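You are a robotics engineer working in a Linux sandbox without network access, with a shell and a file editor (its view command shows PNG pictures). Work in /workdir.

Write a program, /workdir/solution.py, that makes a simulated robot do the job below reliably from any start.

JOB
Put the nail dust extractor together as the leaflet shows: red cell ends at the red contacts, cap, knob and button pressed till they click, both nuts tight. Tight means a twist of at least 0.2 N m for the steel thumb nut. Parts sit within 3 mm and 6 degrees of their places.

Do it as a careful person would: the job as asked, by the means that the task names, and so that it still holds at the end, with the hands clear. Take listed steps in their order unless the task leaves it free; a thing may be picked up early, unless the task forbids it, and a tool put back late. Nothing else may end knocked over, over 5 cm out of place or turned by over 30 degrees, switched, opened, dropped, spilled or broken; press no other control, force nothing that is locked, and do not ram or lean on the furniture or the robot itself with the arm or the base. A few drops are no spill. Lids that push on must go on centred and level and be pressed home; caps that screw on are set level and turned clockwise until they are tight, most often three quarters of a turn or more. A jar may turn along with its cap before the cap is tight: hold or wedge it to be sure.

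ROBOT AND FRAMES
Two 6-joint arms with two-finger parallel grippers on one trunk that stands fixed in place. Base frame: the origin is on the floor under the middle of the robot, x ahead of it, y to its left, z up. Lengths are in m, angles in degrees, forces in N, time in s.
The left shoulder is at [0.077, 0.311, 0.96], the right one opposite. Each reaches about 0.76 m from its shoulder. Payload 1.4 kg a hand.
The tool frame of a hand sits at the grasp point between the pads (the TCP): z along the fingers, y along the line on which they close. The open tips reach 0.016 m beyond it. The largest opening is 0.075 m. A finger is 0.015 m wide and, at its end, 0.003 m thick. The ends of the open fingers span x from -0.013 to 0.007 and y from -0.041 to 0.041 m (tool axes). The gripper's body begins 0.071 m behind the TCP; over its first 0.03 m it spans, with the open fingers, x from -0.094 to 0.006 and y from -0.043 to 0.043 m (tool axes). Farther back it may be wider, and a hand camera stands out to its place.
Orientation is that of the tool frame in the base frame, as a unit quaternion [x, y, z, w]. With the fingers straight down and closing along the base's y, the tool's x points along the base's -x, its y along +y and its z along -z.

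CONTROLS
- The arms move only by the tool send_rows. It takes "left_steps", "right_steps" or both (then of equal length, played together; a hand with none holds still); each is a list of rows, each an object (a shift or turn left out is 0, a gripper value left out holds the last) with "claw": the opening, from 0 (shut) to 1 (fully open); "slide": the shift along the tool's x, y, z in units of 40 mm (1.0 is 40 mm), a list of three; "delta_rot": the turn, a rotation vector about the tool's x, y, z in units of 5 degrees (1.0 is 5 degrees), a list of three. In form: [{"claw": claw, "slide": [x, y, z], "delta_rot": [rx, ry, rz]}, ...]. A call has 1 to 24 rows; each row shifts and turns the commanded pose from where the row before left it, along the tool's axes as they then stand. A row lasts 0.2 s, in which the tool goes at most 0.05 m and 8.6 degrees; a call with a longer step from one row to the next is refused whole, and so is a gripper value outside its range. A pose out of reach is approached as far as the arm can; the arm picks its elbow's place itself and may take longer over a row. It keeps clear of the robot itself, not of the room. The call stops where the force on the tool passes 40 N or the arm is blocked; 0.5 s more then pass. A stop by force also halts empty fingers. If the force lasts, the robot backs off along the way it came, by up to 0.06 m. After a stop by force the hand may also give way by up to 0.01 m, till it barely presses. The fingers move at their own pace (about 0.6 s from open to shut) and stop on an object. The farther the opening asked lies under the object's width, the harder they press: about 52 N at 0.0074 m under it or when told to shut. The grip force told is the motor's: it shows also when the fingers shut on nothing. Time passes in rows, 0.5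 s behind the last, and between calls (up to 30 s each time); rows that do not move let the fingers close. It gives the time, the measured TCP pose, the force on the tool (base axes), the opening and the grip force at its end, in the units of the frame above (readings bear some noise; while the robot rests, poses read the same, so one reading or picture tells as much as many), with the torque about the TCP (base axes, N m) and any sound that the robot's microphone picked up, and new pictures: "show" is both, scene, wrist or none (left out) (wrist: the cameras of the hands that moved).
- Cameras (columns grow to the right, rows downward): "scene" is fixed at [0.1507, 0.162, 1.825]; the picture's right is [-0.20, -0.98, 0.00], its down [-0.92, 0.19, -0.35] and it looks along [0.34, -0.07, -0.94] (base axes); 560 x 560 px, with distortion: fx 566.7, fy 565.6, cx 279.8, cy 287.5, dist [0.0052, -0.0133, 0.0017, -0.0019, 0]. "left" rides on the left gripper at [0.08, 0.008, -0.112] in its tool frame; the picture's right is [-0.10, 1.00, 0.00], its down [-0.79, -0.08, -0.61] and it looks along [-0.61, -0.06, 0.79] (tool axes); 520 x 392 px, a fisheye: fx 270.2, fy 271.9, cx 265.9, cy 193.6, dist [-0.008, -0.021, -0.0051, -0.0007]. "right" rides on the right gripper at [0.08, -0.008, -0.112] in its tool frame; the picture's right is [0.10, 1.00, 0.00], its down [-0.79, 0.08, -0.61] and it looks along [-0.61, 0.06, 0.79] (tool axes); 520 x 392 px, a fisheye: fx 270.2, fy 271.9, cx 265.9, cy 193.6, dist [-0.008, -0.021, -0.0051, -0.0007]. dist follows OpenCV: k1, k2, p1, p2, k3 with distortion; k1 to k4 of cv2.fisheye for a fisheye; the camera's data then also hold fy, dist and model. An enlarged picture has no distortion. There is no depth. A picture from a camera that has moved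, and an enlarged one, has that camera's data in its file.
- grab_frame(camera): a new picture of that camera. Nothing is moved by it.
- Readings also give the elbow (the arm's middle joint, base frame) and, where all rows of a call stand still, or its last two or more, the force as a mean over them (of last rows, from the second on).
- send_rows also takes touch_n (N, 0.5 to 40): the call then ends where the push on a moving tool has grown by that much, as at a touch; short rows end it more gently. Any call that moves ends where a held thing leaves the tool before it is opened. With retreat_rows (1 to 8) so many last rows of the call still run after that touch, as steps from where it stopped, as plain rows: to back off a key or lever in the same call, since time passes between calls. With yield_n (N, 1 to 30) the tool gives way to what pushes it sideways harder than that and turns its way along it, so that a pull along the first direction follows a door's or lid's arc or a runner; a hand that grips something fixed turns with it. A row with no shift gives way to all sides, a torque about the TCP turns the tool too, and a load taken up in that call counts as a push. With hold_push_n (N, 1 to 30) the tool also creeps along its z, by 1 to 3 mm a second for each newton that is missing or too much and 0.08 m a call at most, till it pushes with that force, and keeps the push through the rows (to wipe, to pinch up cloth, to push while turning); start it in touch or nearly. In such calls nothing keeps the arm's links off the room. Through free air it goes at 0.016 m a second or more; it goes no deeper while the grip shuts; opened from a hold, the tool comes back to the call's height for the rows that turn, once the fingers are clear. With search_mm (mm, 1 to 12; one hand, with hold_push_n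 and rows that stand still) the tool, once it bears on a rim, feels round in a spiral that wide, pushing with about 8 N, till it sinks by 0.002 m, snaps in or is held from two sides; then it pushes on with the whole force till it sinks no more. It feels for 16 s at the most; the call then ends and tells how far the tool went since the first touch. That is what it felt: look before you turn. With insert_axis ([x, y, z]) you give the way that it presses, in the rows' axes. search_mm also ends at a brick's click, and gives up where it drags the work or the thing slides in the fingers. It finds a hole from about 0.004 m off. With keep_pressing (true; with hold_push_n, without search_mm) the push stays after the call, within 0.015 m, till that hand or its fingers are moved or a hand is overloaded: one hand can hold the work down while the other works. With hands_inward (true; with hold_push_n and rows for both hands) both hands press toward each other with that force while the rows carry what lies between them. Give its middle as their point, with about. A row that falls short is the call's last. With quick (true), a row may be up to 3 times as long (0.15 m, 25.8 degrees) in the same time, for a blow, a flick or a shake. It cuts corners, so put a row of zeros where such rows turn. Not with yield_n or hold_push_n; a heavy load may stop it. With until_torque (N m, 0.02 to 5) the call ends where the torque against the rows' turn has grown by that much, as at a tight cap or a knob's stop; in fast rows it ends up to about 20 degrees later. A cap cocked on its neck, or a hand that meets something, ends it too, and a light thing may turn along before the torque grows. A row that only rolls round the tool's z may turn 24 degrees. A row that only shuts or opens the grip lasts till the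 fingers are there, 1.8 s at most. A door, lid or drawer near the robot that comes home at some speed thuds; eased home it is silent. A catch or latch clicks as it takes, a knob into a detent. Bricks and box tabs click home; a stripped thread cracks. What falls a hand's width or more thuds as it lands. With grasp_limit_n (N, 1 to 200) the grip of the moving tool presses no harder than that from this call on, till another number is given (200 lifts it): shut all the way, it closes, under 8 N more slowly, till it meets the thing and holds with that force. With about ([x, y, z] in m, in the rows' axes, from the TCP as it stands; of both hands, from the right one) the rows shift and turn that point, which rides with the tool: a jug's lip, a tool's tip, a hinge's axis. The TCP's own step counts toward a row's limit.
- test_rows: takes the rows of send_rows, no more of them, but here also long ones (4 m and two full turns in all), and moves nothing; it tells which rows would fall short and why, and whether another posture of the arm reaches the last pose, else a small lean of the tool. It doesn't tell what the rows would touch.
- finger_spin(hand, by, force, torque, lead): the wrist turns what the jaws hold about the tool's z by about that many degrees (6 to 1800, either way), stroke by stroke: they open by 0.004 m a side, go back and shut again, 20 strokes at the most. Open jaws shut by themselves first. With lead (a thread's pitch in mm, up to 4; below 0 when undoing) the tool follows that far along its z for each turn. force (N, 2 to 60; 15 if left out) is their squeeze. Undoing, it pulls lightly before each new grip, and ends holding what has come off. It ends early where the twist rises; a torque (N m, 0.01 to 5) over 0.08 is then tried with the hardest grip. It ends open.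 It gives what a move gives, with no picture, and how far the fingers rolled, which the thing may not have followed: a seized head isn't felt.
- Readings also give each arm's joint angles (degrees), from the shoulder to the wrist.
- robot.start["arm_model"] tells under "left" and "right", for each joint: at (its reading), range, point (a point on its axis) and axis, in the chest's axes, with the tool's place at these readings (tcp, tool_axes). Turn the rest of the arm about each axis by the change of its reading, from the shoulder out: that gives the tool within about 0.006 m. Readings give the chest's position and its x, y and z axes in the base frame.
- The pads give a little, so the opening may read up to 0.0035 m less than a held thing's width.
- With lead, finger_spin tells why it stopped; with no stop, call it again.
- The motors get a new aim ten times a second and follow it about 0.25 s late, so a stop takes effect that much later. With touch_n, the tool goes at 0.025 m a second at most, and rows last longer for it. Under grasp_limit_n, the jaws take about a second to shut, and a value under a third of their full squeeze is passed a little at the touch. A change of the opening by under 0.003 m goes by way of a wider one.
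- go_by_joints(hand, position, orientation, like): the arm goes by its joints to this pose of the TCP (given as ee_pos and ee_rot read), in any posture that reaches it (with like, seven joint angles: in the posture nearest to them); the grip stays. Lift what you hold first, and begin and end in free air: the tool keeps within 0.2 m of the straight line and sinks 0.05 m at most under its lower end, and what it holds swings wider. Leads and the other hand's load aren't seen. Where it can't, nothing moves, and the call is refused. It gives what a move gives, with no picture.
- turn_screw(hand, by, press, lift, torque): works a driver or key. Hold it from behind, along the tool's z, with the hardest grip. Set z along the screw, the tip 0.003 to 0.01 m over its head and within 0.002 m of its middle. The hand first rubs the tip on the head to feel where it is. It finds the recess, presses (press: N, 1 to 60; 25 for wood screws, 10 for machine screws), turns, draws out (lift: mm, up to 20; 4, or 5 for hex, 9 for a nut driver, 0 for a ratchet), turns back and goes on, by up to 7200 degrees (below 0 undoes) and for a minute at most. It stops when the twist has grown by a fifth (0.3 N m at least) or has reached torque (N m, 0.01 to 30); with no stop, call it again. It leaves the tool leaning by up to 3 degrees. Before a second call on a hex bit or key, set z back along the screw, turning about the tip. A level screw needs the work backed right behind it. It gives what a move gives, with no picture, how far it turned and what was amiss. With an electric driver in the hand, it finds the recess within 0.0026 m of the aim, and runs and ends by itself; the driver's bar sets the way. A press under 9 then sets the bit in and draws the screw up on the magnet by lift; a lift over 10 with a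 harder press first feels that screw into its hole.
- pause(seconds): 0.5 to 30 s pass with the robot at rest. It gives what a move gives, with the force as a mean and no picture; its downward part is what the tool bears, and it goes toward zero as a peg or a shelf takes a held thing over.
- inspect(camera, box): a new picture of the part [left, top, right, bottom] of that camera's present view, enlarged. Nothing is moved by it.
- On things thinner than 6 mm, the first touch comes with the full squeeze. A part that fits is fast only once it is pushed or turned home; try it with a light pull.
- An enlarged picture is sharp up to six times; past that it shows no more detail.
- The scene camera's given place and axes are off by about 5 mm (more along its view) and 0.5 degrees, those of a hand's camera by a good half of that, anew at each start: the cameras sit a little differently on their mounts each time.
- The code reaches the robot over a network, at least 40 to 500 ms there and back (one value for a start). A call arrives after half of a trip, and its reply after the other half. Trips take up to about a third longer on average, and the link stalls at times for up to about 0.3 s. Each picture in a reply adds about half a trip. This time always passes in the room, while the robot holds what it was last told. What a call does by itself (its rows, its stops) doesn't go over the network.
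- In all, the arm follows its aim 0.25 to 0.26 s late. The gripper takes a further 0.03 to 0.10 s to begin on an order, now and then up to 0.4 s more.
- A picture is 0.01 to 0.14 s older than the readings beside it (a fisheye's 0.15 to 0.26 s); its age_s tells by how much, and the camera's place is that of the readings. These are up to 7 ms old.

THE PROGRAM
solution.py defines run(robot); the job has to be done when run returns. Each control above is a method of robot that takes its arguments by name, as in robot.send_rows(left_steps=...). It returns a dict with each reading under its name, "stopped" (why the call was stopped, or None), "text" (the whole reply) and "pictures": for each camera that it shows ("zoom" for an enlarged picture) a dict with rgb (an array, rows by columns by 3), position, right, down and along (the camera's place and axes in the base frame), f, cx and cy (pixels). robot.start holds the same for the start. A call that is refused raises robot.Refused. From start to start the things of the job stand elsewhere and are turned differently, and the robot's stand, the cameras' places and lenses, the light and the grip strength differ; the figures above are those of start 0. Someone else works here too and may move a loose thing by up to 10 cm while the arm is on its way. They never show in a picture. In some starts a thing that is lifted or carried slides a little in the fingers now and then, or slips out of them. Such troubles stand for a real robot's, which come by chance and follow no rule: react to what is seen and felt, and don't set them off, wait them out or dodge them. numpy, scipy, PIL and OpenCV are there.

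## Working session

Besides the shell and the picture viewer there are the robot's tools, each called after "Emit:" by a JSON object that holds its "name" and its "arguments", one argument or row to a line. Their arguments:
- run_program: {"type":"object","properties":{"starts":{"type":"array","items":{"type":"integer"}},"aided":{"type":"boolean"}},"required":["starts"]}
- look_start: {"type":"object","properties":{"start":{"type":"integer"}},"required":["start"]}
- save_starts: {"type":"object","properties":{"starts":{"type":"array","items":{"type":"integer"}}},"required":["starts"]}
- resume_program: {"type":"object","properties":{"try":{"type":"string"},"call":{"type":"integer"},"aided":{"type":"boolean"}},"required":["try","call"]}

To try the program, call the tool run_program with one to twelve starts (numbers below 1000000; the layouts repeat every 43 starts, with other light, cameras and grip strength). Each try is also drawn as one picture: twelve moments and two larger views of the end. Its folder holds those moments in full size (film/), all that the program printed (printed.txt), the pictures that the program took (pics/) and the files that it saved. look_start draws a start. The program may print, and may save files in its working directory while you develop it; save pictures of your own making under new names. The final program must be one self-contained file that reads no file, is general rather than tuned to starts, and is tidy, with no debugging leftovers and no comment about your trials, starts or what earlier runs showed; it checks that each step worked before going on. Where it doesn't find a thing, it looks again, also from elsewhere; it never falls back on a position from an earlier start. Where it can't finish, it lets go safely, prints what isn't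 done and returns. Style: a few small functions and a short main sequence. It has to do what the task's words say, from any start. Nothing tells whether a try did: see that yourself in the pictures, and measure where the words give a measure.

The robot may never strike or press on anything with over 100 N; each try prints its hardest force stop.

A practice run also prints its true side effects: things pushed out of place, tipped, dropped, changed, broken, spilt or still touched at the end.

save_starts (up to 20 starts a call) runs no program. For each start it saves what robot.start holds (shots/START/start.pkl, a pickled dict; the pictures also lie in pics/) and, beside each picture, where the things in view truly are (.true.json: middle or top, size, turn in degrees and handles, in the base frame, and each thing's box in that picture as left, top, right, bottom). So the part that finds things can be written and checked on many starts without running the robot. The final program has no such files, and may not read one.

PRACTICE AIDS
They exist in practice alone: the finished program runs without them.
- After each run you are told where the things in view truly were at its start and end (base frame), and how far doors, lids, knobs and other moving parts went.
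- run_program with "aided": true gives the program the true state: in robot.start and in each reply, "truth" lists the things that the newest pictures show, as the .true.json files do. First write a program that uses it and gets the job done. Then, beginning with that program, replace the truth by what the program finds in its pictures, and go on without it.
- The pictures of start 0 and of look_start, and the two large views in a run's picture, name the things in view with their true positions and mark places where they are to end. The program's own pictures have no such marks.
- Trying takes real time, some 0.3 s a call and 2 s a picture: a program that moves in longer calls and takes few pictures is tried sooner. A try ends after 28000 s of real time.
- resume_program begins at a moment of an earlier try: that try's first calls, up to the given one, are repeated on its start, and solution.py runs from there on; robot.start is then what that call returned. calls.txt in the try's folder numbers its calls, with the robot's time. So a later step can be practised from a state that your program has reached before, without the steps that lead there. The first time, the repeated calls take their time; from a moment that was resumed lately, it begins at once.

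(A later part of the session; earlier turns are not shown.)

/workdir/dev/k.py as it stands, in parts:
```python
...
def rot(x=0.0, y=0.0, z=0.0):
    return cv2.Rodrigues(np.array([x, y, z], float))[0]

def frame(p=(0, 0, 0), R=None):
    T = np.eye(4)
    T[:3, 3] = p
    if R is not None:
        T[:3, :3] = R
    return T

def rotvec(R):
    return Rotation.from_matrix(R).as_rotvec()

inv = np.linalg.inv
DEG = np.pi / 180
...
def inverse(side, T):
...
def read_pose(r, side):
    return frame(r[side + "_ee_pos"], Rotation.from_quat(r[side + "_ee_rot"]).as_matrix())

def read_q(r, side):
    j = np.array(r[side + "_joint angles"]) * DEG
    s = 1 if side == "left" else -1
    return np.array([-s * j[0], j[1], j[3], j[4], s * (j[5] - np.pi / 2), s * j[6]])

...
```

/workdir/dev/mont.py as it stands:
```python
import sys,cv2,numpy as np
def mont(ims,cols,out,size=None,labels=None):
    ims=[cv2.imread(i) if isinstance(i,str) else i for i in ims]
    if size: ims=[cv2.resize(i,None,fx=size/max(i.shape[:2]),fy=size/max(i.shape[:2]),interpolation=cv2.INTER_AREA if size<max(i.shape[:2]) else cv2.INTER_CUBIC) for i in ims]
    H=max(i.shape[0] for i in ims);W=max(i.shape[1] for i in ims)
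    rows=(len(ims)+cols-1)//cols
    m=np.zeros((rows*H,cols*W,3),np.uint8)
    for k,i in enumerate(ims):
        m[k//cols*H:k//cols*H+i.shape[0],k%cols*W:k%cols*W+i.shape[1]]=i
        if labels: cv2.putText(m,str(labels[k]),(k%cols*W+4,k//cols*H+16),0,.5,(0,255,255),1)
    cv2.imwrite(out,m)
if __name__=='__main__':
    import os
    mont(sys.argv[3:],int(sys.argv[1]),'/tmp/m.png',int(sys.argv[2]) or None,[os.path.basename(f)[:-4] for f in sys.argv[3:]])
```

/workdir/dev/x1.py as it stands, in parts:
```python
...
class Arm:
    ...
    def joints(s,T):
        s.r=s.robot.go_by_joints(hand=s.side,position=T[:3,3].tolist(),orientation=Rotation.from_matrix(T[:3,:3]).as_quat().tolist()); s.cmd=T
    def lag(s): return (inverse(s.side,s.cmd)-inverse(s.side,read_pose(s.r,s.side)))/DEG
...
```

View /tmp/m.png

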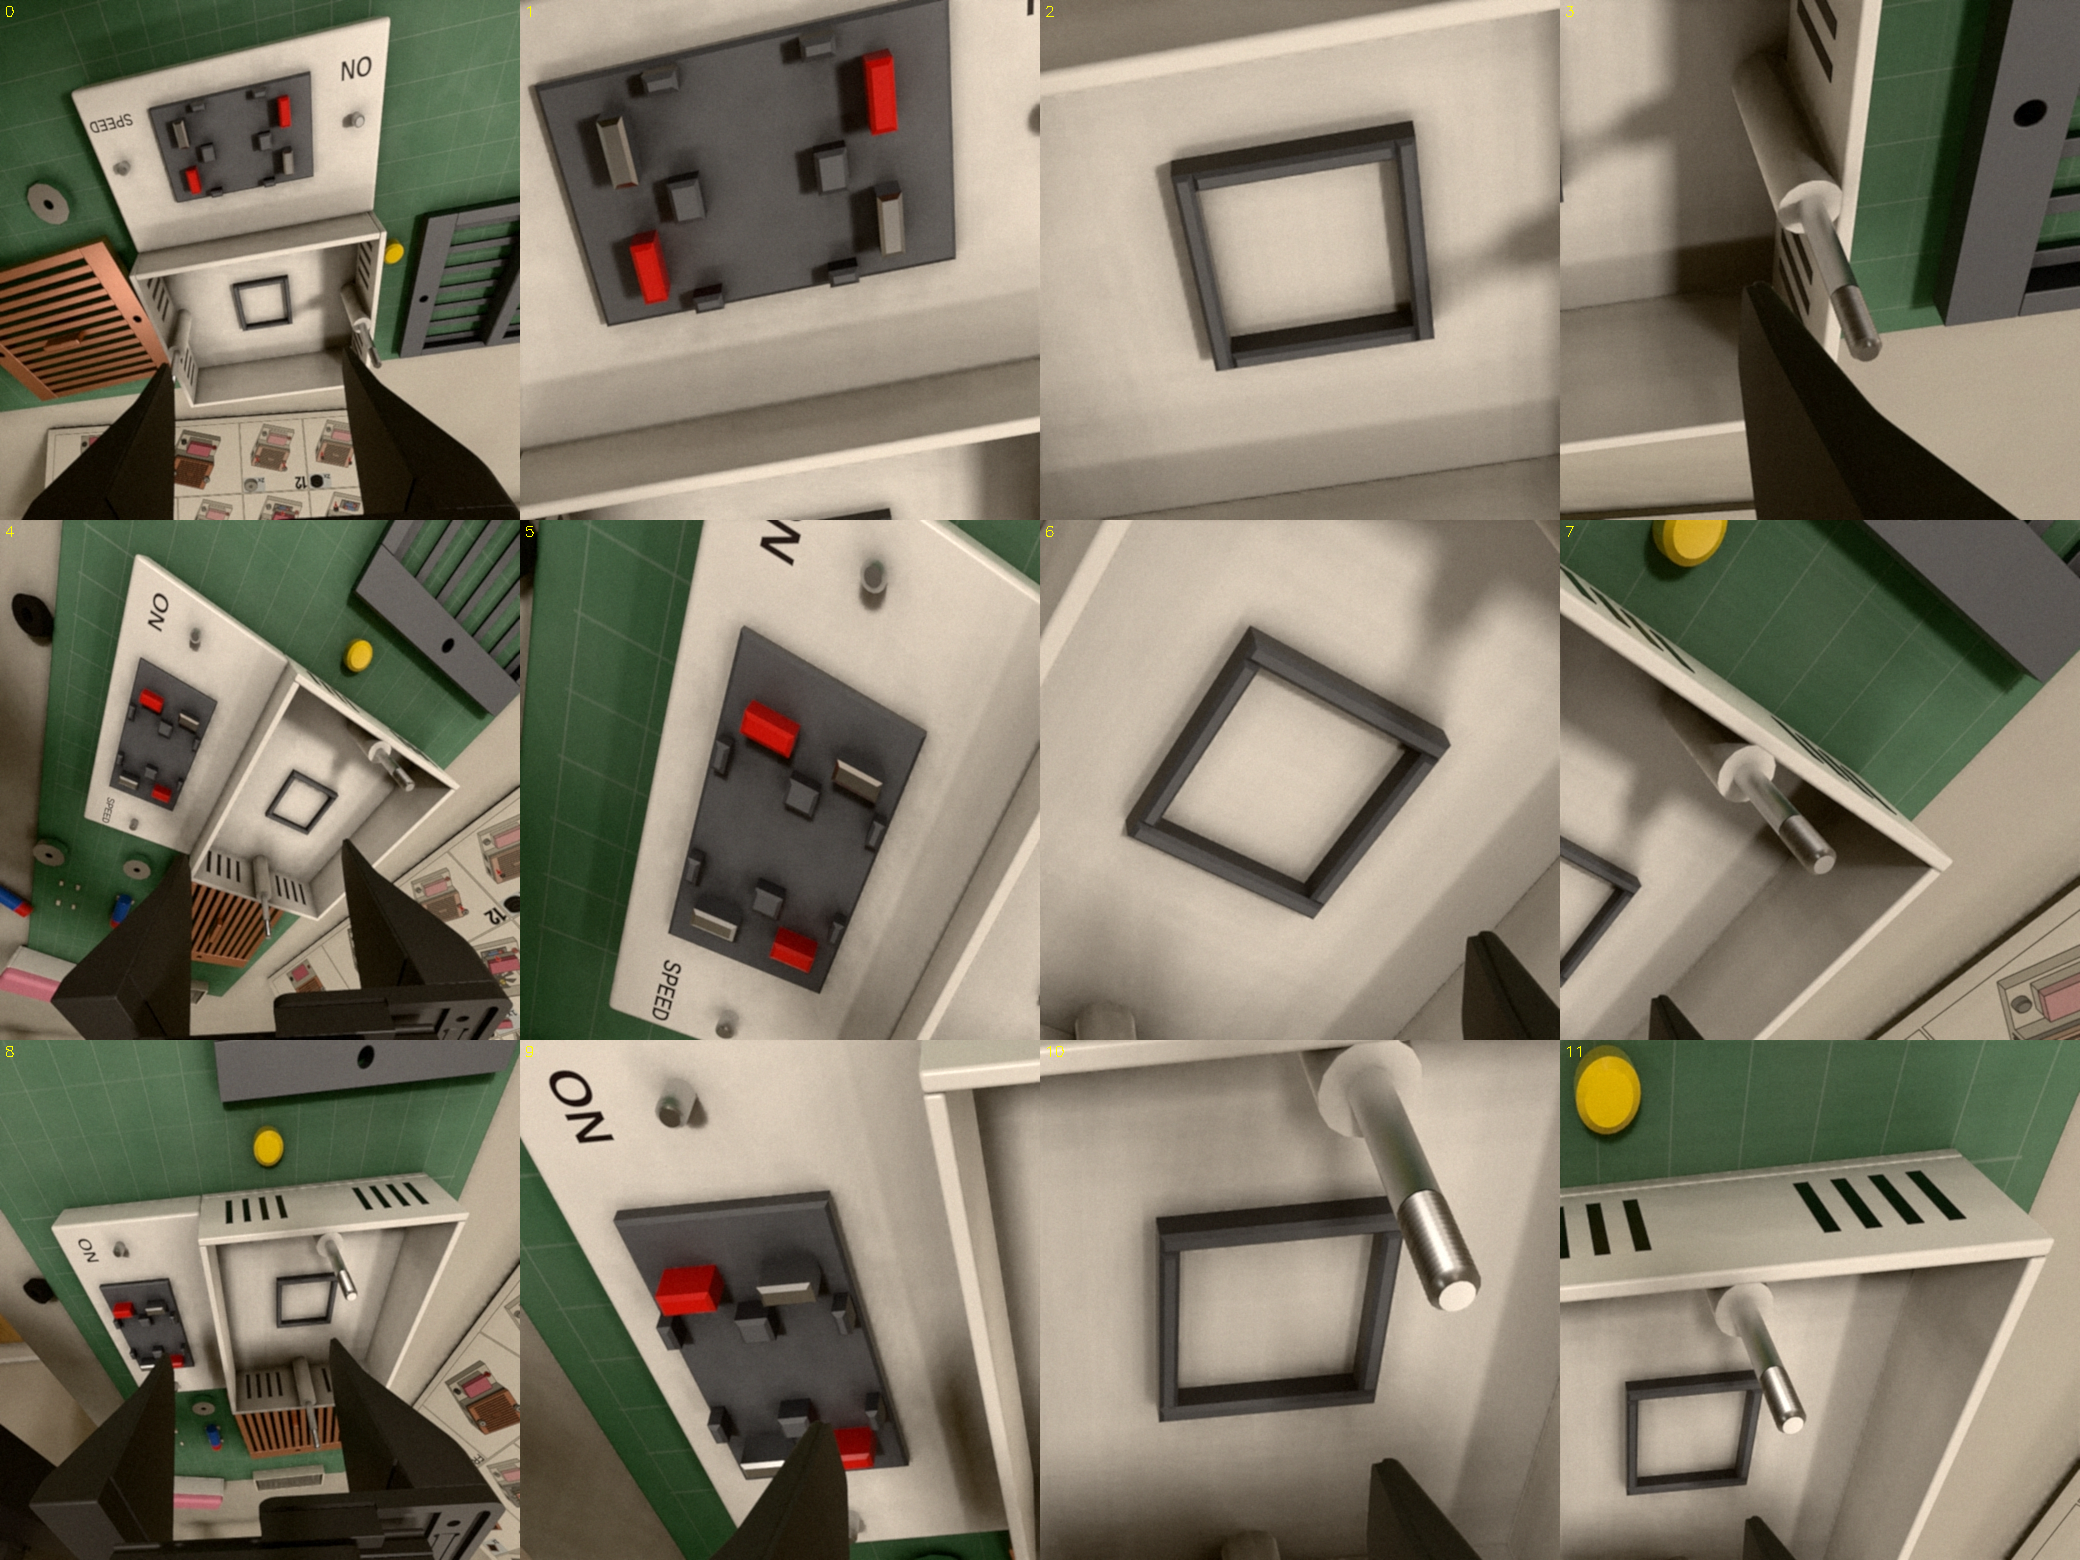

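```bash
cd /workdir; python3 -c "
import pickle,sys
sys.path.insert(0,'dev')
from mont import *
d=pickle.load(open('runs/005_start16/data.pkl','rb'))['shots']
I=[24,25,26,27,28,29,30,31,32,35,37,39,41,66,69,70,71,74,75,77]
mont([d[i]['pic']['rgb'][::-1,::-1,::-1] for i in I],5,'/tmp/m.png',400,I)
"
```

```text
(no output)
```

View /tmp/m.png

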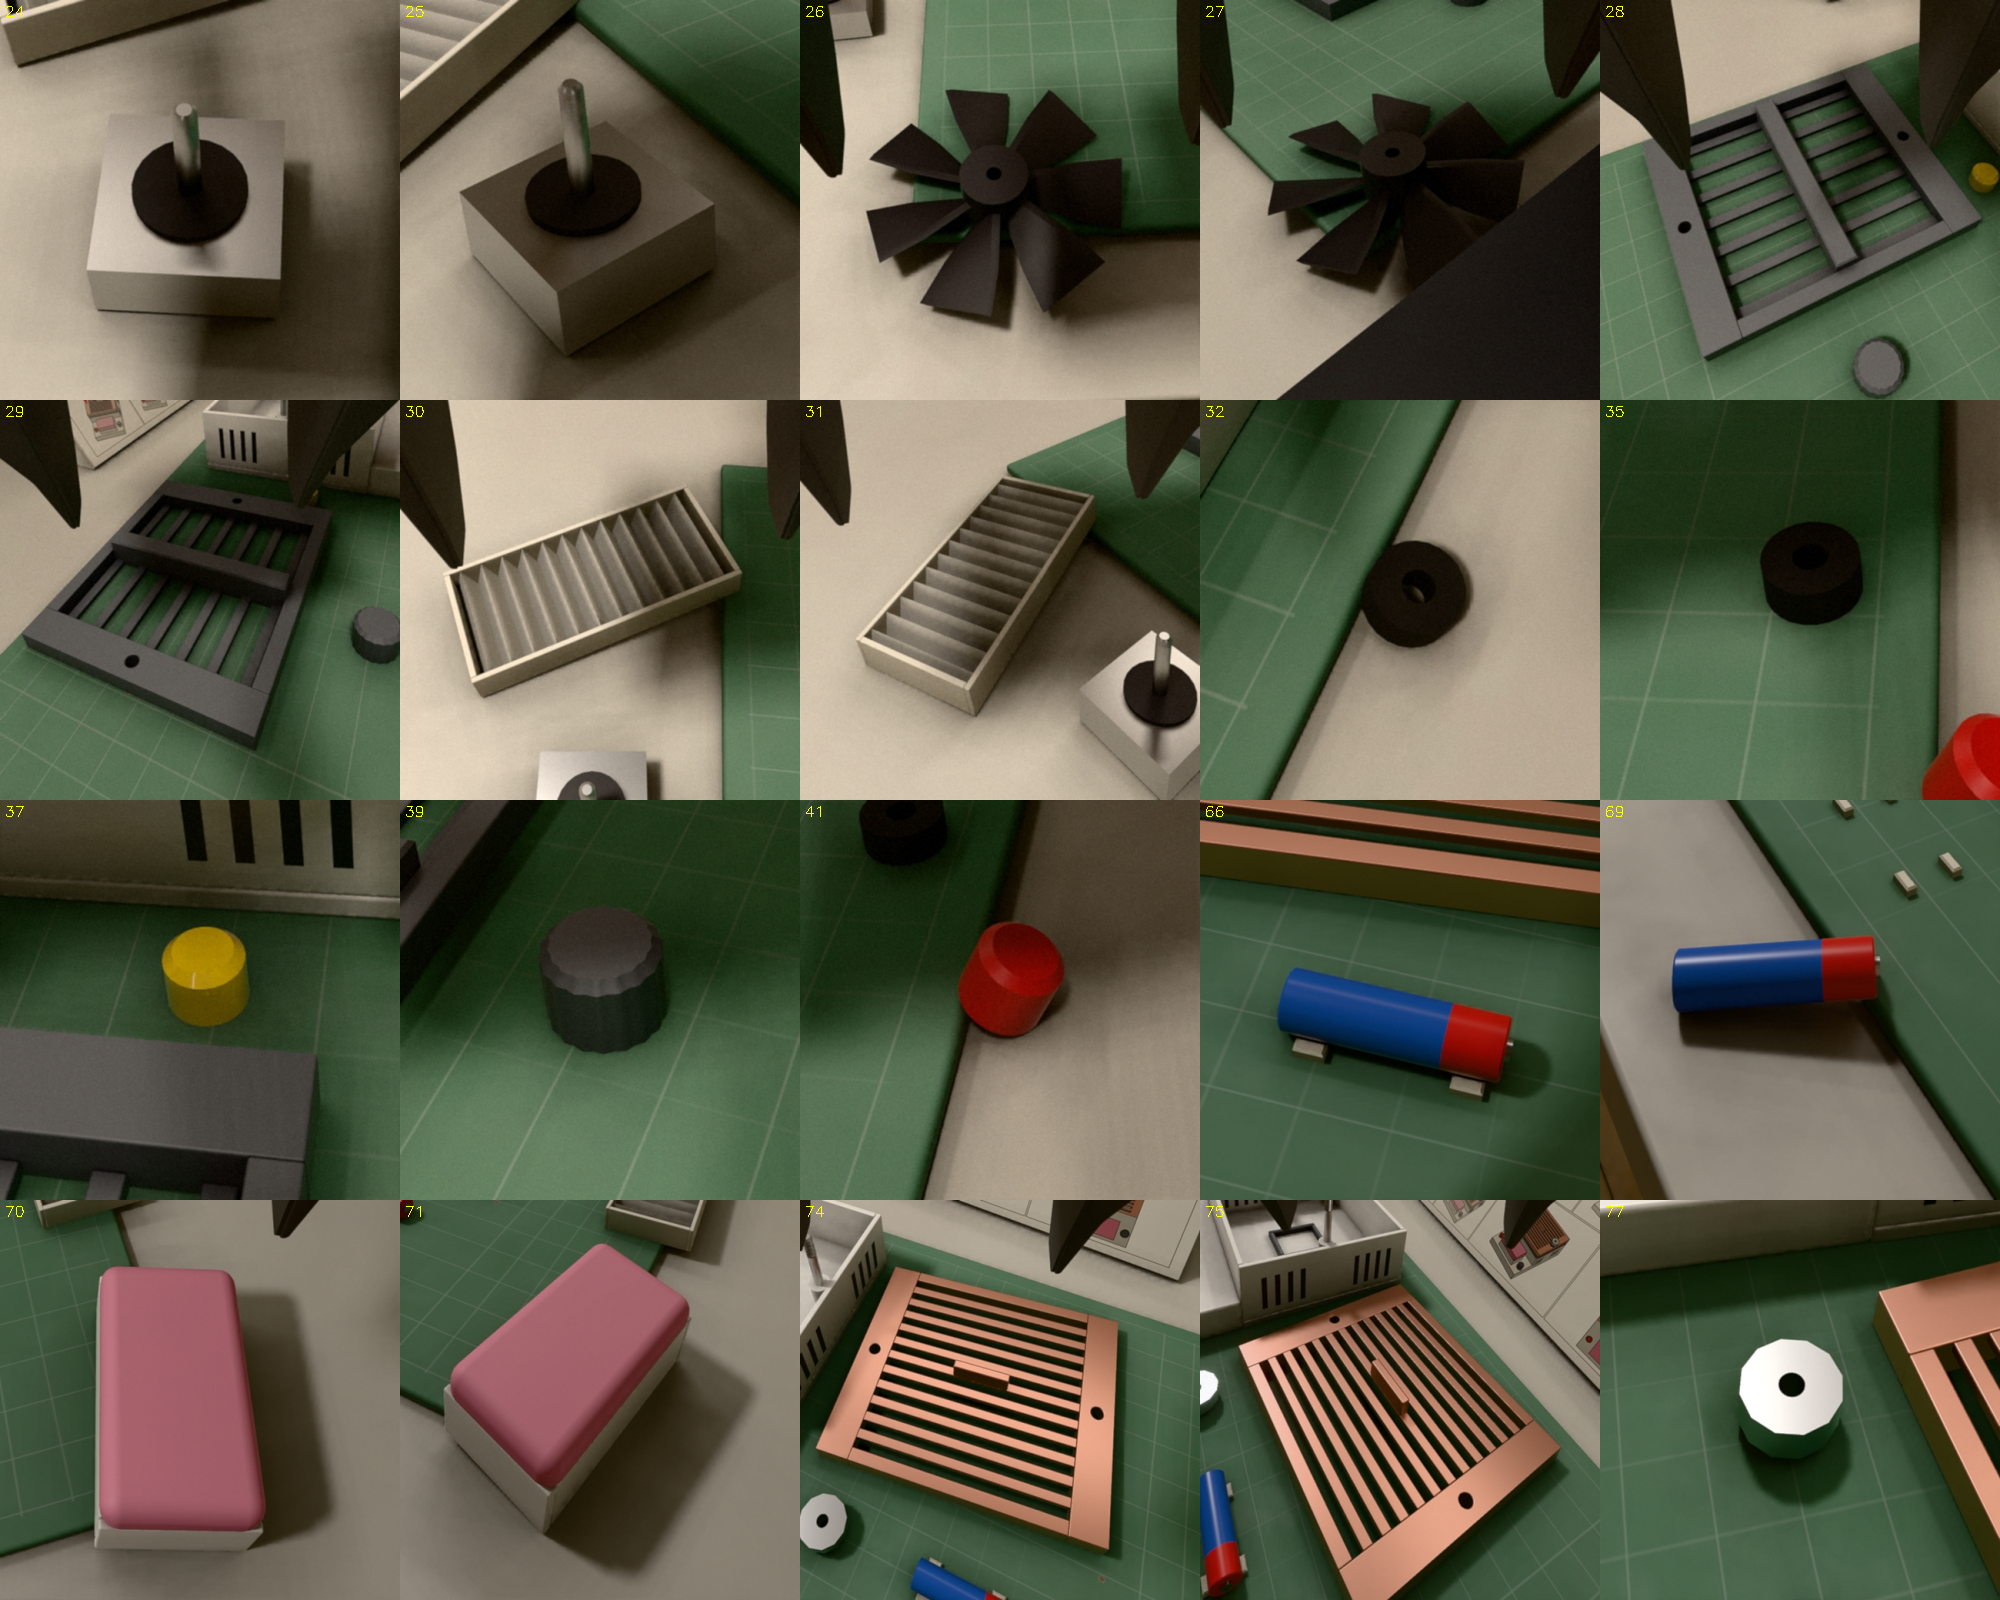

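```bash
cd /workdir
cat > dev/v.py <<'EOF'
from k import *

def apply(T, points):
    return points @ T[:3, :3].T + T[:3, 3]

def unit(v):
    return v / (np.linalg.norm(v, axis=-1, keepdims=True) + 1e-12)

def box(x, y, z0, z1, at=(0, 0), top=None):
    """A block with half sides x, y (top: those of its upper face), in mm."""
    signs = np.array([[1, 1], [-1, 1], [-1, -1], [1, -1]])
    return np.array([np.c_[signs * half + at, [z] * 4] for half, z in (((x, y), z0), (top or (x, y), z1))]) / 1000

def drum(r, z0, z1, at=(0, 0), top=None, n=24):
    """A cylinder or cone, in mm."""
    a = np.arange(n) * 2 * np.pi / n
    ring = np.c_[np.cos(a), np.sin(a)]
    return np.array([np.c_[ring * s + at, [z] * n] for s, z in ((r, z0), (top or r, z1))]) / 1000

class Shape:
    """Convex solids, with points sampled along their edges."""

    def __init__(self, solids, spacing=0.002, like=None):
        self.solids, ends, faces, planes, self.first = solids, [], [], [], []
        for low, high in solids:
            middle, nxt = (low + high).mean(0) / 2, np.roll(np.arange(len(low)), -1)
            anchors = np.vstack([low, low[0], high[0]])
            caps = [np.cross(ring[1] - ring[0], ring[2] - ring[1]) for ring in (low, high)]
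            normals = unit(1e6 * np.vstack([np.cross(high[nxt] - low, high - low[nxt]), *caps]))
            normals *= np.sign(np.sum(normals * (anchors - middle), 1))[:, None]
            sides, flat = normals[:-2], np.ones_like(low)
            self.first.append(sum(map(len, planes)))
            planes.append(np.c_[normals, np.sum(normals * anchors, 1)])
            ends += [np.stack(e, 1) for e in ((low, low[nxt]), (high, high[nxt]), (low[nxt], high[nxt]))]
            faces += [np.stack(f, 1) for f in ((sides, flat * normals[-2]), (sides, flat * normals[-1]), (sides, sides[nxt]))]
        self.planes, ends, faces = np.vstack(planes), np.vstack(ends), np.vstack(faces)
        run = ends[:, 1] - ends[:, 0]
        length = np.linalg.norm(run, axis=1)
        self.count = like.count if like else np.where(length > 3e-4, np.maximum(1, np.round(length / spacing)), 0).astype(int)
        edge = np.repeat(np.arange(len(run)), self.count)
        share = np.concatenate([(np.arange(n) + 0.5) / n for n in self.count if n])
        self.points, self.ways, self.faces = ends[edge, 0] + run[edge] * share[:, None], unit(run[edge]), faces[edge]
        self.sharp = np.sum(self.faces[:, 0] * self.faces[:, 1], 1) < 0.8

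    def hides(self, eye, points, grow=-1e-4):
        """Which of the points lie behind a solid, seen from the eye."""
        normals = self.planes[:, :3].T.astype(np.float32)
        height = points.astype(np.float32) @ normals - (self.planes[:, 3] + grow).astype(np.float32)
        rate = (eye - points).astype(np.float32) @ normals + 1e-12
        t = -height / rate
        enter = np.maximum.reduceat(np.where(rate < 0, t, 0), self.first, axis=1)
        leave = np.minimum.reduceat(np.where(rate > 0, t, 1), self.first, axis=1)
        return np.any(np.maximum(enter, 0) < np.minimum(leave, 1), axis=1)

    def outline(self, eye):
        """Indices of the edge points that face the eye."""
        front = np.einsum("nkj,nj->nk", self.faces, unit(eye - self.points)) > 0
        return np.flatnonzero((front[:, 0] != front[:, 1]) | (front.all(1) & self.sharp))

class View:
    """A picture without distortion, its camera's pose, and what is known to be in the way."""

    def __init__(self, picture, pose=None, blockers=()):
        self.rgb, self.f, self.centre = picture["rgb"], picture["f"], np.array([picture["cx"], picture["cy"]])
        self.pose, self.blockers = camera_pose(picture) if pose is None else pose, list(blockers)
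        self.tone = cv2.GaussianBlur(np.log(self.rgb.astype(np.float32) + 25), (0, 0), 1.0)

    def project(self, points):
        c = apply(inv(self.pose), points)
        return c[..., :2] / np.maximum(c[..., 2:], 1e-3) * self.f + self.centre

    def rays(self, pixels):
        return np.c_[(pixels - self.centre) / self.f, np.ones(len(pixels))] @ self.pose[:3, :3].T

    def edges(self, shape, T, most=600):
        """The shape's visible edge points: index, place, pixel and the picture's normal there."""
        eye = apply(inv(T), self.pose[:3, 3])
        i = shape.outline(eye)
        uv = self.project(apply(T, shape.points[i]))
        i = i[np.all((uv > 3) & (uv < np.array(self.rgb.shape[1::-1]) - 4), 1)]
        i = i[::len(i) // (2 * most) + 1]
        i = i[~shape.hides(eye, shape.points[i])]
        for other, where, grow in self.blockers:
            i = i[~other.hides(apply(inv(where), self.pose[:3, 3]), apply(inv(where) @ T, shape.points[i]), grow)]
        points = apply(T, shape.points[i])
        uv = self.project(points)
        way = unit(self.project(points + 1e-3 * shape.ways[i] @ T[:3, :3].T) - uv)
        return i, points, uv, way[:, ::-1] * [1, -1]

    def peaks(self, uv, normal, span):
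        """Offsets and strengths of the picture's edges along each normal."""
        s = np.arange(-span - 2, span + 3, dtype=np.float32)
        line = uv[:, None] + s[:, None] * normal[:, None]
        along = normal[:, None, ::-1] * [2, -2]
        a, b, c = (sample(self.tone, line + k * along) for k in (-1, 0, 1))
        mean = (a + b + c) / 3
        g = np.linalg.norm(mean[:, 2:] - mean[:, :-2], axis=2) / 2
        across = np.linalg.norm(a - c, axis=2)[:, 2:-2] / 4
        left, mid, right = g[:, :-2], g[:, 1:-1], g[:, 2:]
        clean = np.maximum(mid - 1.5 * across - 0.006, 0) * ((mid > left) & (mid >= right))
        shift = np.clip(0.5 * (right - left) / (2 * mid - left - right + 1e-9), -0.5, 0.5)
        return s[2:-2] + shift, clean / (clean + 0.03)

    def slopes(self, points, normal, pivot):
        """Pixels along the normal for each metre of shift and each radian of turn about the pivot."""
        c = apply(inv(self.pose), points)
        g = np.c_[normal, -np.sum(normal * c[:, :2], 1) / c[:, 2]] * (self.f / c[:, 2:]) @ self.pose[:3, :3].T
        return np.c_[g, np.cross(points - pivot, g)]

def camera_pose(picture):
    u, _, v = np.linalg.svd(np.array([picture["right"], picture["down"], picture["along"]]).T)
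    return frame(picture["position"], u @ v)

def sample(image, uv):
    return cv2.remap(image, uv.astype(np.float32), None, cv2.INTER_LINEAR, borderMode=cv2.BORDER_REPLICATE)

def moved(T, step):
    return frame(T[:3, 3] + step[:3], rot(*step[3:]) @ T[:3, :3])

def offset(T, origin):
    return np.r_[T[:3, 3] - origin[:3, 3], rotvec(T[:3, :3] @ origin[:3, :3].T)]

def matches(places, strengths, guess, width):
    """The likely edge for each point, and how far to trust it."""
    w = strengths * np.exp(-0.5 * ((places - guess[:, None]) / width) ** 2)
    total = w.sum(1)
    return (w * places).sum(1) / (total + 1e-9), total / (total + 0.25)

def fit(shape, T, views, firm, widths=(8, 4, 2, 1.2), prior=None):
    """Refine a pose till the shape's edges lie on the pictures'; firm is the prior's information matrix."""
    prior, support, info = T if prior is None else prior, 0.0, firm
    for width in widths:
        rows, span = [], int(2.5 * widths[0] if width == widths[0] else 3 * width + 2)
        for view in views:
            _, points, uv, normal = view.edges(shape, T)
            if len(uv):
                places, strengths = view.peaks(uv, normal, span)
                rows.append((view.slopes(points, normal, T[:3, 3]), places, strengths))
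        if sum(len(r[0]) for r in rows) < 12:
            return T, 0.0, firm
        J, places, strengths = map(np.concatenate, zip(*rows))
        step, away = np.zeros(6), offset(T, prior)
        for _ in range(6):
            aim, trust = matches(places, strengths, J @ step, width)
            weight = trust / (width ** 2 * max(4, len(J) / 25))
            info = (J.T * weight) @ J + firm
            step = np.linalg.solve(info, J.T @ (weight * aim) - firm @ away)
        T, support = moved(T, step), trust.mean()
    return T, support, info

def firmness(shift, turn):
    return np.diag(1 / np.r_[np.broadcast_to(shift, 3), np.broadcast_to(turn, 3) * DEG] ** 2)
EOF
cat > dev/dbg.py <<'EOF'
from v import *
from mont import mont
import pickle
np.set_printoptions(precision=3,suppress=True,linewidth=200)
def draw(view,items,scale=1):
    im=cv2.resize(view.rgb[:,:,::-1].copy(),None,fx=scale,fy=scale,interpolation=cv2.INTER_CUBIC)
    im=(255*(im/255.)**.75).astype(np.uint8)
    for k,(sh,T) in enumerate(items):
        _,_,uv,n=view.edges(sh,T,5000)
        for p in (uv+.5)*scale-.5: cv2.circle(im,tuple((p*16).astype(int)),12,[(255,0,255),(0,255,255),(255,255,0)][k%3],-1,cv2.LINE_AA,4)
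    return im
def grid(im,step=50):
    im=im.copy()
    for v in range(0,im.shape[1],step):
        cv2.line(im,(v,0),(v,6),(0,255,255));cv2.putText(im,str(v),(v,16),0,.3,(0,255,255))
        cv2.line(im,(0,v),(6,v),(0,255,255));cv2.putText(im,str(v),(8,v),0,.3,(0,255,255))
    return im
def bundle(build,p0,groups,widths,free=None,spacing=.002,hold=3.0):
    """groups: list of [T, views, firm, prior]; adjusts parameters (mm) and poses together."""
    p=dict(p0); keys=[k for k in p if free is None or k in free]; base=Shape(build(p),spacing)
    for width in widths:
        sh=Shape(build(p),like=base)
        D=np.stack([(Shape(build({**p,k:p[k]+.01}),like=base).points-sh.points)/.01 for k in keys],-1)
        n=len(keys)+6*len(groups); Js=[];Ps=[];Ss=[]
        for gi,g in enumerate(groups):
            for v in g[1]:
                i,pts,uv,nor=v.edges(sh,g[0])
                if not len(i): continue
                pl,st=v.peaks(uv,nor,int(3*width+2)); J6=v.slopes(pts,nor,g[0][:3,3])
                J=np.zeros((len(i),n)); J[:,:len(keys)]=np.einsum('nj,njk->nk',J6[:,:3]@g[0][:3,:3],D[i]); J[:,len(keys)+6*gi:][:,:6]=J6
                Js.append(J);Ps.append(pl);Ss.append(st)
        J,pl,st=map(np.concatenate,(Js,Ps,Ss)); F=np.zeros((n,n)); away=np.zeros(n)
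        F[range(len(keys)),range(len(keys))]=1/hold**2; away[:len(keys)]=[p[k]-p0[k] for k in keys]
        for gi,g in enumerate(groups):
            s=slice(len(keys)+6*gi,len(keys)+6*gi+6); F[s,s]=g[2]; away[s]=offset(g[0],g[3])
        x=np.zeros(n)
        for _ in range(6):
            aim,tr=matches(pl,st,J@x,width); w=tr/width**2/4; A=(J.T*w)@J+F
            x=np.linalg.solve(A,J.T@(w*aim)-F@away)
        for j,k in enumerate(keys): p[k]+=x[j]
        for gi,g in enumerate(groups): g[0]=moved(g[0],x[len(keys)+6*gi:][:6])
    sd=np.sqrt(np.diag(np.linalg.inv(A)))
    print('support %.2f'%tr.mean(),' '.join('%s=%.2f(%.2f)'%(k,p[k],sd[j]) for j,k in enumerate(keys)))
    return p
def load(run): return pickle.load(open(f'/workdir/runs/{run}/data.pkl','rb'))
EOF
cat > dev/m1.py <<'EOF'
from dbg import *
from scipy.optimize import least_squares
d=load('005_start16')['shots']
H=frame((.413,-.03,.746))
# hand-picked corners in pictures 0, 4 and 8
obs={0:{'cl':(388,17),'cr':(72,92),'wnl':(384,233),'wnr':(131,274),'wfr':(194,405),'pnl':(309,73),'pnr':(149,108),'pfl':(313,176),'pfr':(175,201),'snl':(288,279),'sfr':(244,331)},
4:{'cl':(137,35),'cr':(85,298),'wnl':(297,154),'wfl':(458,267),'wfr':(318,398),'pnl':(141,138),'pnr':(110,271),'pfl':(216,182),'pfr':(174,290),'snl':(297,252),'sfr':(308,313),'stl':(410,266)},
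8:{'cl':(53,186),'wnl':(200,197),'wfl':(467,176),'pnl':(101,246),'pfl':(170,240),'pfr':(194,326),'snl':(276,238),'stl':(352,256)}}
names='zc zw px0 px1 py zp s zs sty'.split(); x0=[24,56,-95,-45,45,27,22,9,72]
def pts(p):
    zc,zw,px0,px1,py,zp,s,zs,sty=p
    return {k:np.array(v)/1000 for k,v in dict(cl=(-115,84,zc),cr=(-115,-84,zc),wnl=(-25,84,zw),wnr=(-25,-84,zw),wfl=(115,84,zw),wfr=(115,-84,zw),pnl=(px0,py,zp),pnr=(px0,-py,zp),pfl=(px1,py,zp),pfr=(px1,-py,zp),snl=(45-s,s,zs),sfr=(45+s,-s,zs),stl=(45,sty,104)).items()}
V={i:View(d[i]['pic']) for i in obs}
def res(x):
    P=pts(x[:9]);out=[]
    for j,i in enumerate(obs):
        T=moved(H,x[9+6*j:15+6*j])
        out+=[V[i].project(apply(T,P[k]))-u for k,u in obs[i].items()]
    return np.concatenate(out)
r=least_squares(res,np.r_[x0,np.zeros(18)],x_scale='jac',loss='soft_l1');print(dict(zip(names,r.x[:9].round(1))),r.x[9:].reshape(3,6)*[1e3,1e3,1e3,57.3,57.3,57.3],np.abs(r.fun).max())
T0=moved(H,r.x[9:15]);T4=moved(H,r.x[15:21]);T8=moved(H,r.x[21:27])
def tri(*o):
    A=np.zeros((3,3));b=np.zeros(3)
    for i,u in o:
        T={0:T0,4:T4,8:T8}[i//4*4];v=View(d[i]['pic']);v.pose=inv(T)@v.pose
        w=unit(v.rays(np.array([u]))[0]);M=np.eye(3)-np.outer(w,w);A+=M;b+=M@v.pose[:3,3]
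    return (np.linalg.solve(A,b)*1000).round(1)
print('pegL top',tri((5,(353,56)),(9,(151,72)),(0,(358,120))))
print('pegR top',tri((5,(206,508)),(0,(122,168))))
print('red L top',tri((1,(362,92)),(5,(248,216)),(9,(166,261))))
print('mid clip L',tri((1,(312,168)),(5,(282,279)),(9,(237,291))))
print('outer clip near L',tri((1,(298,48)),(5,(201,238)),(9,(148,298))))
print('post top',tri((3,(250,207)),(7,(187,253)),(10,(330,45))))
print('thread low',tri((3,(287,295)),(7,(237,308)),(10,(385,165))))
print('vent',[ (apply(inv(T8),V[8].pose[:3,3])+ (lambda w,e:w*(0.084-e[1])/w[1])(inv(T8)[:3,:3]@V[8].rays(np.array([u]))[0],apply(inv(T8),V[8].pose[:3,3]))).round(4)*1000 for u in ((227,161),(232,161),(225,183),(274,156),(279,156),(353,149),(404,143),(410,143))])
pickle.dump((T0,T4,T8),open('/tmp/T.pkl','wb'))
EOF
cd dev; python3 m1.py
```

```text
{'zc': np.float64(26.1), 'zw': np.float64(56.6), 'px0': np.float64(-102.3), 'px1': np.float64(-55.0), 'py': np.float64(44.3), 'zp': np.float64(30.3), 's': np.float64(23.1), 'zs': np.float64(11.5), 'sty': np.float64(75.2)} [[-3.327  0.512  1.008  0.433  0.943  3.819]
 [-2.559 -0.412  0.722 -1.242  2.202  3.904]
 [-1.743 -2.034  1.341 -1.193  2.313  3.06 ]] 4.663658135178366
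pegL top [-79.2  69.5  35.6]
pegR top [-79.1 -69.8  33.5]
red L top [-90.4  29.3  43.1]
mid clip L [-78.7  17.3  40.4]
outer clip near L [-99.4  17.7  41.1]
post top [45.1 74.8 56.7]
thread low [45.  75.7 87.2]
vent [array([-10.4,  84. ,  12.8]), array([-7.4, 84. , 13.5]), array([-11.8,  84. ,  41.5]), array([18.7, 84. , 11.7]), array([21.7, 84. , 12.3]), array([67.2, 84. , 11.7]), array([99. , 84. ,  9.6]), array([102.4,  84. ,  10.4])]
```

```bash
cd /workdir/dev; cat > g.py <<'EOF'
from v import *
def finger(opening, sign):
    """One finger and its slide in the tool frame, generously outlined, in mm."""
    y = opening * 500
    ring = lambda x0, x1, thick, z: [[x0, sign * y, z], [x1, sign * y, z], [x1, sign * (y + thick), z], [x0, sign * (y + thick), z]]
    levels = [ring(-8, 6, 3.5, 16.5), ring(-26, 7, 9, -12), ring(-94, 7, 30, -71)]
    return [np.array(pair) / 1000 for pair in zip(levels, levels[1:])]
def gripper(opening):
    return Shape(finger(opening, 1) + finger(opening, -1) + [box(50, 60, -250, -69, (-44, 0))], 1)
EOF
cat > m2.py <<'EOF'
from dbg import *
from g import *
P0=dict(zc=26,zw=56,t=3,xn=-25,pcx=-79,px=24,py=44,zp=30,s=23,si=19.5,sm=21.5,zs=11,zsm=9,zf=4,scx=45,sty=75,rs=3,rp=7,zt=87,pegy=70,zpeg=36,rpeg=3,
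 v0=-11,v1=67.5,vp=10,vw=1.7,vz0=12,vz1=42,cx=11,cy=28,cl=6,cw=2.3,cz=42,czm=39,ctl=5,ctw=1,my=17,mx=3.3,mw=3,mz=40,mzm=38,mt=2,ox=20.3)
def housing(p):
    g=type('P',(),p)
    bx=(115-g.xn)/2; cx=(115+g.xn)/2
    S=[box((g.xn+115)/2,84,0,g.zc,((g.xn-115)/2,0)),box(bx-.3,83.7,0,g.zf,(cx,0))]
    for s in (1,-1):
        S+=[box(bx,g.t/2,0,g.zw,(cx,s*(84-g.t/2))),box(g.t/2,84,0,g.zw,(cx+s*(bx-g.t/2),0))]
        S+=[drum(g.rp,g.zf,g.zw,(g.scx,s*g.sty)),drum(g.rs,g.zw,103,(g.scx,s*g.sty)),drum(g.rs,103,104,(g.scx,s*g.sty),top=g.rs-1)]
        S+=[drum(g.rpeg,g.zc,g.zpeg,(g.pcx,s*g.pegy))]
        w=(g.s-g.si)/2; m=(g.s+g.si)/2
        S+=[box(g.s,w,g.zf,g.zs,(g.scx,s*m)),box(w,g.s,g.zf,g.zs,(g.scx+s*m,0))]
        for k in range(4):
            for v in (g.v0,g.v1): S+=[box(g.vw,g.t/2+.12,g.vz0,g.vz1,(v+g.vp*k+g.vw,s*(84-g.t/2)))]
        for e in (1,-1):
            S+=[box(g.cl,g.cw,g.zp,g.czm,(g.pcx+e*g.cx,s*g.cy)),box(g.cl,g.cw,g.czm,g.cz,(g.pcx+e*g.cx,s*g.cy),top=(g.ctl,g.ctw))]
        S+=[box(g.mx,g.mw,g.zp,g.mzm,(g.pcx,s*g.my)),box(g.mx,g.mw,g.mzm,g.mz,(g.pcx,s*g.my),top=(g.mt,g.mt))]
    return S+[box(g.px,g.py,g.zc,g.zp,(g.pcx,0))]
def groups(run,H):
    d=load(run)['shots']; G=[]
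    for i,s in enumerate(d):
        if s['tag']!='housing': continue
        B=[(gripper(.075),read_pose(s['r'],s['side']),.003)]
        V=[View(x['pic'],blockers=B) for x in d[i:i+4] if x['r']['time_s']==s['r']['time_s']]
        G.append([H,V,firmness(.03,8),H,s])
    return G
def coarse(sh,g):
    best=None
    pivot=read_pose(g[4]['r'],g[4]['side'])[:3,3]
    for a in (-4,0,4):
      for b in (-3,0,3):
        for c in (-3,0,3):
            R=rot(b*DEG,c*DEG,a*DEG); T=frame(pivot-R@pivot,R)@g[0]
            T,s,_=fit(sh,T,g[1][:1],g[2],(12,8,5,3,1.5),g[3])
            if best is None or s>best[0]: best=s,T
    g[0]=best[1]; return best[0]
if __name__=='__main__':
    G=groups('005_start16',frame((.413,-.03,.746)))+groups('005_start17',frame((.525,.026,.746),rot(z=175*DEG)))
    sh=Shape(housing(P0),.003)
    print([round(float(coarse(sh,g)),2) for g in G])
    p=bundle(housing,P0,G,(6,4,4,3,2,2,1.5,1.2))
    pickle.dump((p,[g[0] for g in G]),open('/tmp/h.pkl','wb'))
    sh=Shape(housing(p),.001)
    mont([draw(v,[(sh,g[0])]) for g in (G[2],G[4]) for v in g[1][:3]],3,'/tmp/m.png')
    for g in G:
        s=g[4]; R=read_pose(s['r'],s['side']); Tt=g[3]@inv(g[0])@R
        print(s['side'],(read_q(s['r'],s['side'])/DEG).round(0),'err tool',(R[:3,:3].T@offset(Tt,R).reshape(2,3).T).T.ravel()*[1e3,1e3,1e3,57.3,57.3,57.3],'dq',(inverse(s['side'],Tt)-inverse(s['side'],R)).round(4)/DEG)
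EOF
time python3 m2.py
```

```text
[0.64, 0.63, 0.64, 0.62, 0.61, 0.61, 0.64, 0.67, 0.64, 0.64, 0.64, 0.64, 0.61, 0.61, 0.62, 0.63, 0.6, 0.59, 0.61, 0.62, 0.61]
support 0.64 zc=25.20(0.06) zw=57.58(0.04) t=3.83(0.01) xn=-25.03(0.03) pcx=-78.12(0.03) px=23.95(0.02) py=43.96(0.03) zp=30.07(0.06) s=23.53(0.01) si=19.51(0.01) sm=21.50(3.00) zs=11.93(0.05) zsm=9.00(3.00) zf=6.05(0.06) scx=45.05(0.02) sty=74.03(0.02) rs=2.93(0.01) rp=7.07(0.02) zt=87.00(3.00) pegy=69.14(0.04) zpeg=35.08(0.10) rpeg=2.81(0.03) v0=-10.04(0.05) v1=66.10(0.05) vp=10.03(0.02) vw=2.02(0.02) vz0=13.66(0.11) vz1=43.85(0.12) cx=11.49(0.03) cy=28.32(0.01) cl=5.99(0.03) cw=2.70(0.02) cz=40.85(0.08) czm=40.93(0.06) ctl=5.33(0.87) ctw=2.74(0.03) my=16.55(0.03) mx=3.92(0.03) mw=3.46(0.04) mz=37.93(0.14) mzm=37.94(0.08) mt=3.51(0.07) ox=20.30(3.00)
left [-44.  46.  51.  75.   5.  43.] err tool [ 1.158 -3.115  2.973 -1.117 -1.514  3.877] dq [-1.261  0.688 -0.613 -0.327  2.005 -2.664]
left [-43.  47.  58.  68.  -0.  -8.] err tool [-1.693 -2.13   3.087 -2.058  0.034  4.081] dq [-1.369  0.057  0.636 -0.968  2.223 -2.727]
left [-37.  37.  77.  56. -12. -47.] err tool [-1.838  0.329  3.047 -1.542  1.43   4.145] dq [-1.295 -0.258  1.026 -1.215  2.315 -2.807]
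left [-47.  49.  49.  79.  11.  81.] err tool [ 2.791 -2.905  2.749  0.113 -1.81   3.697] dq [-1.008  1.369 -1.822  0.218  1.822 -2.756]
left [-50.  16. 110.  30.  14.  26.] err tool [ 0.569 -0.375  2.045 -1.617 -1.074  3.927] dq [-1.329  0.556  0.052 -0.607  2.464 -2.762]
left [-41.  52.  44.  70.  12.  39.] err tool [ 2.31  -4.001  1.37  -1.234 -1.488  4.154] dq [-1.404  0.762 -0.808 -0.063  2.246 -2.853]
right [ 36.  42.  60.  77.   1. -35.] err tool [ 2.331  6.748 -2.055 -1.092 -3.157  1.44 ] dq [ 1.129 -3.501  4.99  -4.681 -1.06  -2.59 ]
right [37. 44. 60. 76.  1. 13.] err tool [-3.507  6.924 -2.585  1.573 -2.485  1.713] dq [ 1.169 -2.744  3.713 -3.724 -1.1   -2.893]
right [30. 30. 88. 54. 13. 54.] err tool [-6.383  4.329 -4.041  2.648 -0.489  0.654] dq [ 1.381 -2.573  2.704 -2.882 -1.455 -2.578]
right [ 42.  35.  73.  68. -10. -76.] err tool [ 5.647  4.492 -5.549 -2.542 -1.745  2.015] dq [ 1.421 -2.699  3.352 -3.306 -1.261 -2.916]
right [ 44.   6. 121.  27. -11. -20.] err tool [-1.538  6.681 -8.751  0.055 -2.973  1.937] dq [ 1.782 -2.767  1.891 -1.61  -1.931 -2.979]
right [ 34.  49.  48.  74.  -6. -33.] err tool [ 3.012  7.518 -5.128 -0.752 -3.126  1.43 ] dq [ 1.318 -4.269  6.595 -5.214 -1.358 -2.401]
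left [-33.  56.  34.  74.   8.  31.] err tool [ 2.314  0.334 -0.134 -1.342 -1.151 -0.068] dq [-0.688 -1.885  3.741 -2.04   1.937  0.688]
left [-29.  56.  43.  68.  -6. -21.] err tool [ 1.576 -0.907  1.249 -1.852  0.666  0.135] dq [-0.705 -0.762  1.811 -1.123  2.143  0.556]
left [-24.  56.  38.  76. -14. -60.] err tool [ 0.294 -0.176 -0.032 -1.22   1.651  0.129] dq [-0.676 -0.791  1.524 -1.117  2.166  0.607]
left [-40.  60.  28.  82.  27.  71.] err tool [ 1.509  0.895 -0.386 -0.186 -1.674 -0.252] dq [-0.676 -2.034  4.314 -2.326  1.765  0.819]
left [-34.  25.  98.  30.   6.  10.] err tool [ 1.991 -0.574 -0.424 -1.709 -0.413  0.242] dq [-0.888 -0.327  0.716 -0.401  2.149  0.544]
right [ 39.  56.  35.  66. -15. -36.] err tool [-5.937 -1.325  1.747  0.407 -0.52  -2.624] dq [-0.155  2.991 -5.873  2.641 -0.573  2.825]
right [33. 52. 50. 55.  7. 16.] err tool [-6.758 -0.733  2.655  0.93  -0.269 -3.027] dq [ 0.665  1.57  -2.836  0.665 -1.071  2.355]
right [27. 58. 36. 69. 21. 55.] err tool [-8.939 -2.878  1.856  1.106 -0.145 -3.058] dq [ 0.945  0.384 -1.066 -0.722 -0.785  1.725]
right [ 39.  32.  88.  34.  -7. -14.] err tool [-6.198 -2.898  1.797  0.535 -0.368 -2.862] dq [-0.074  1.026 -1.793  0.51  -0.567  2.956]
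real	1m1.922s
user	1m51.258s
sys	0m1.733s
```

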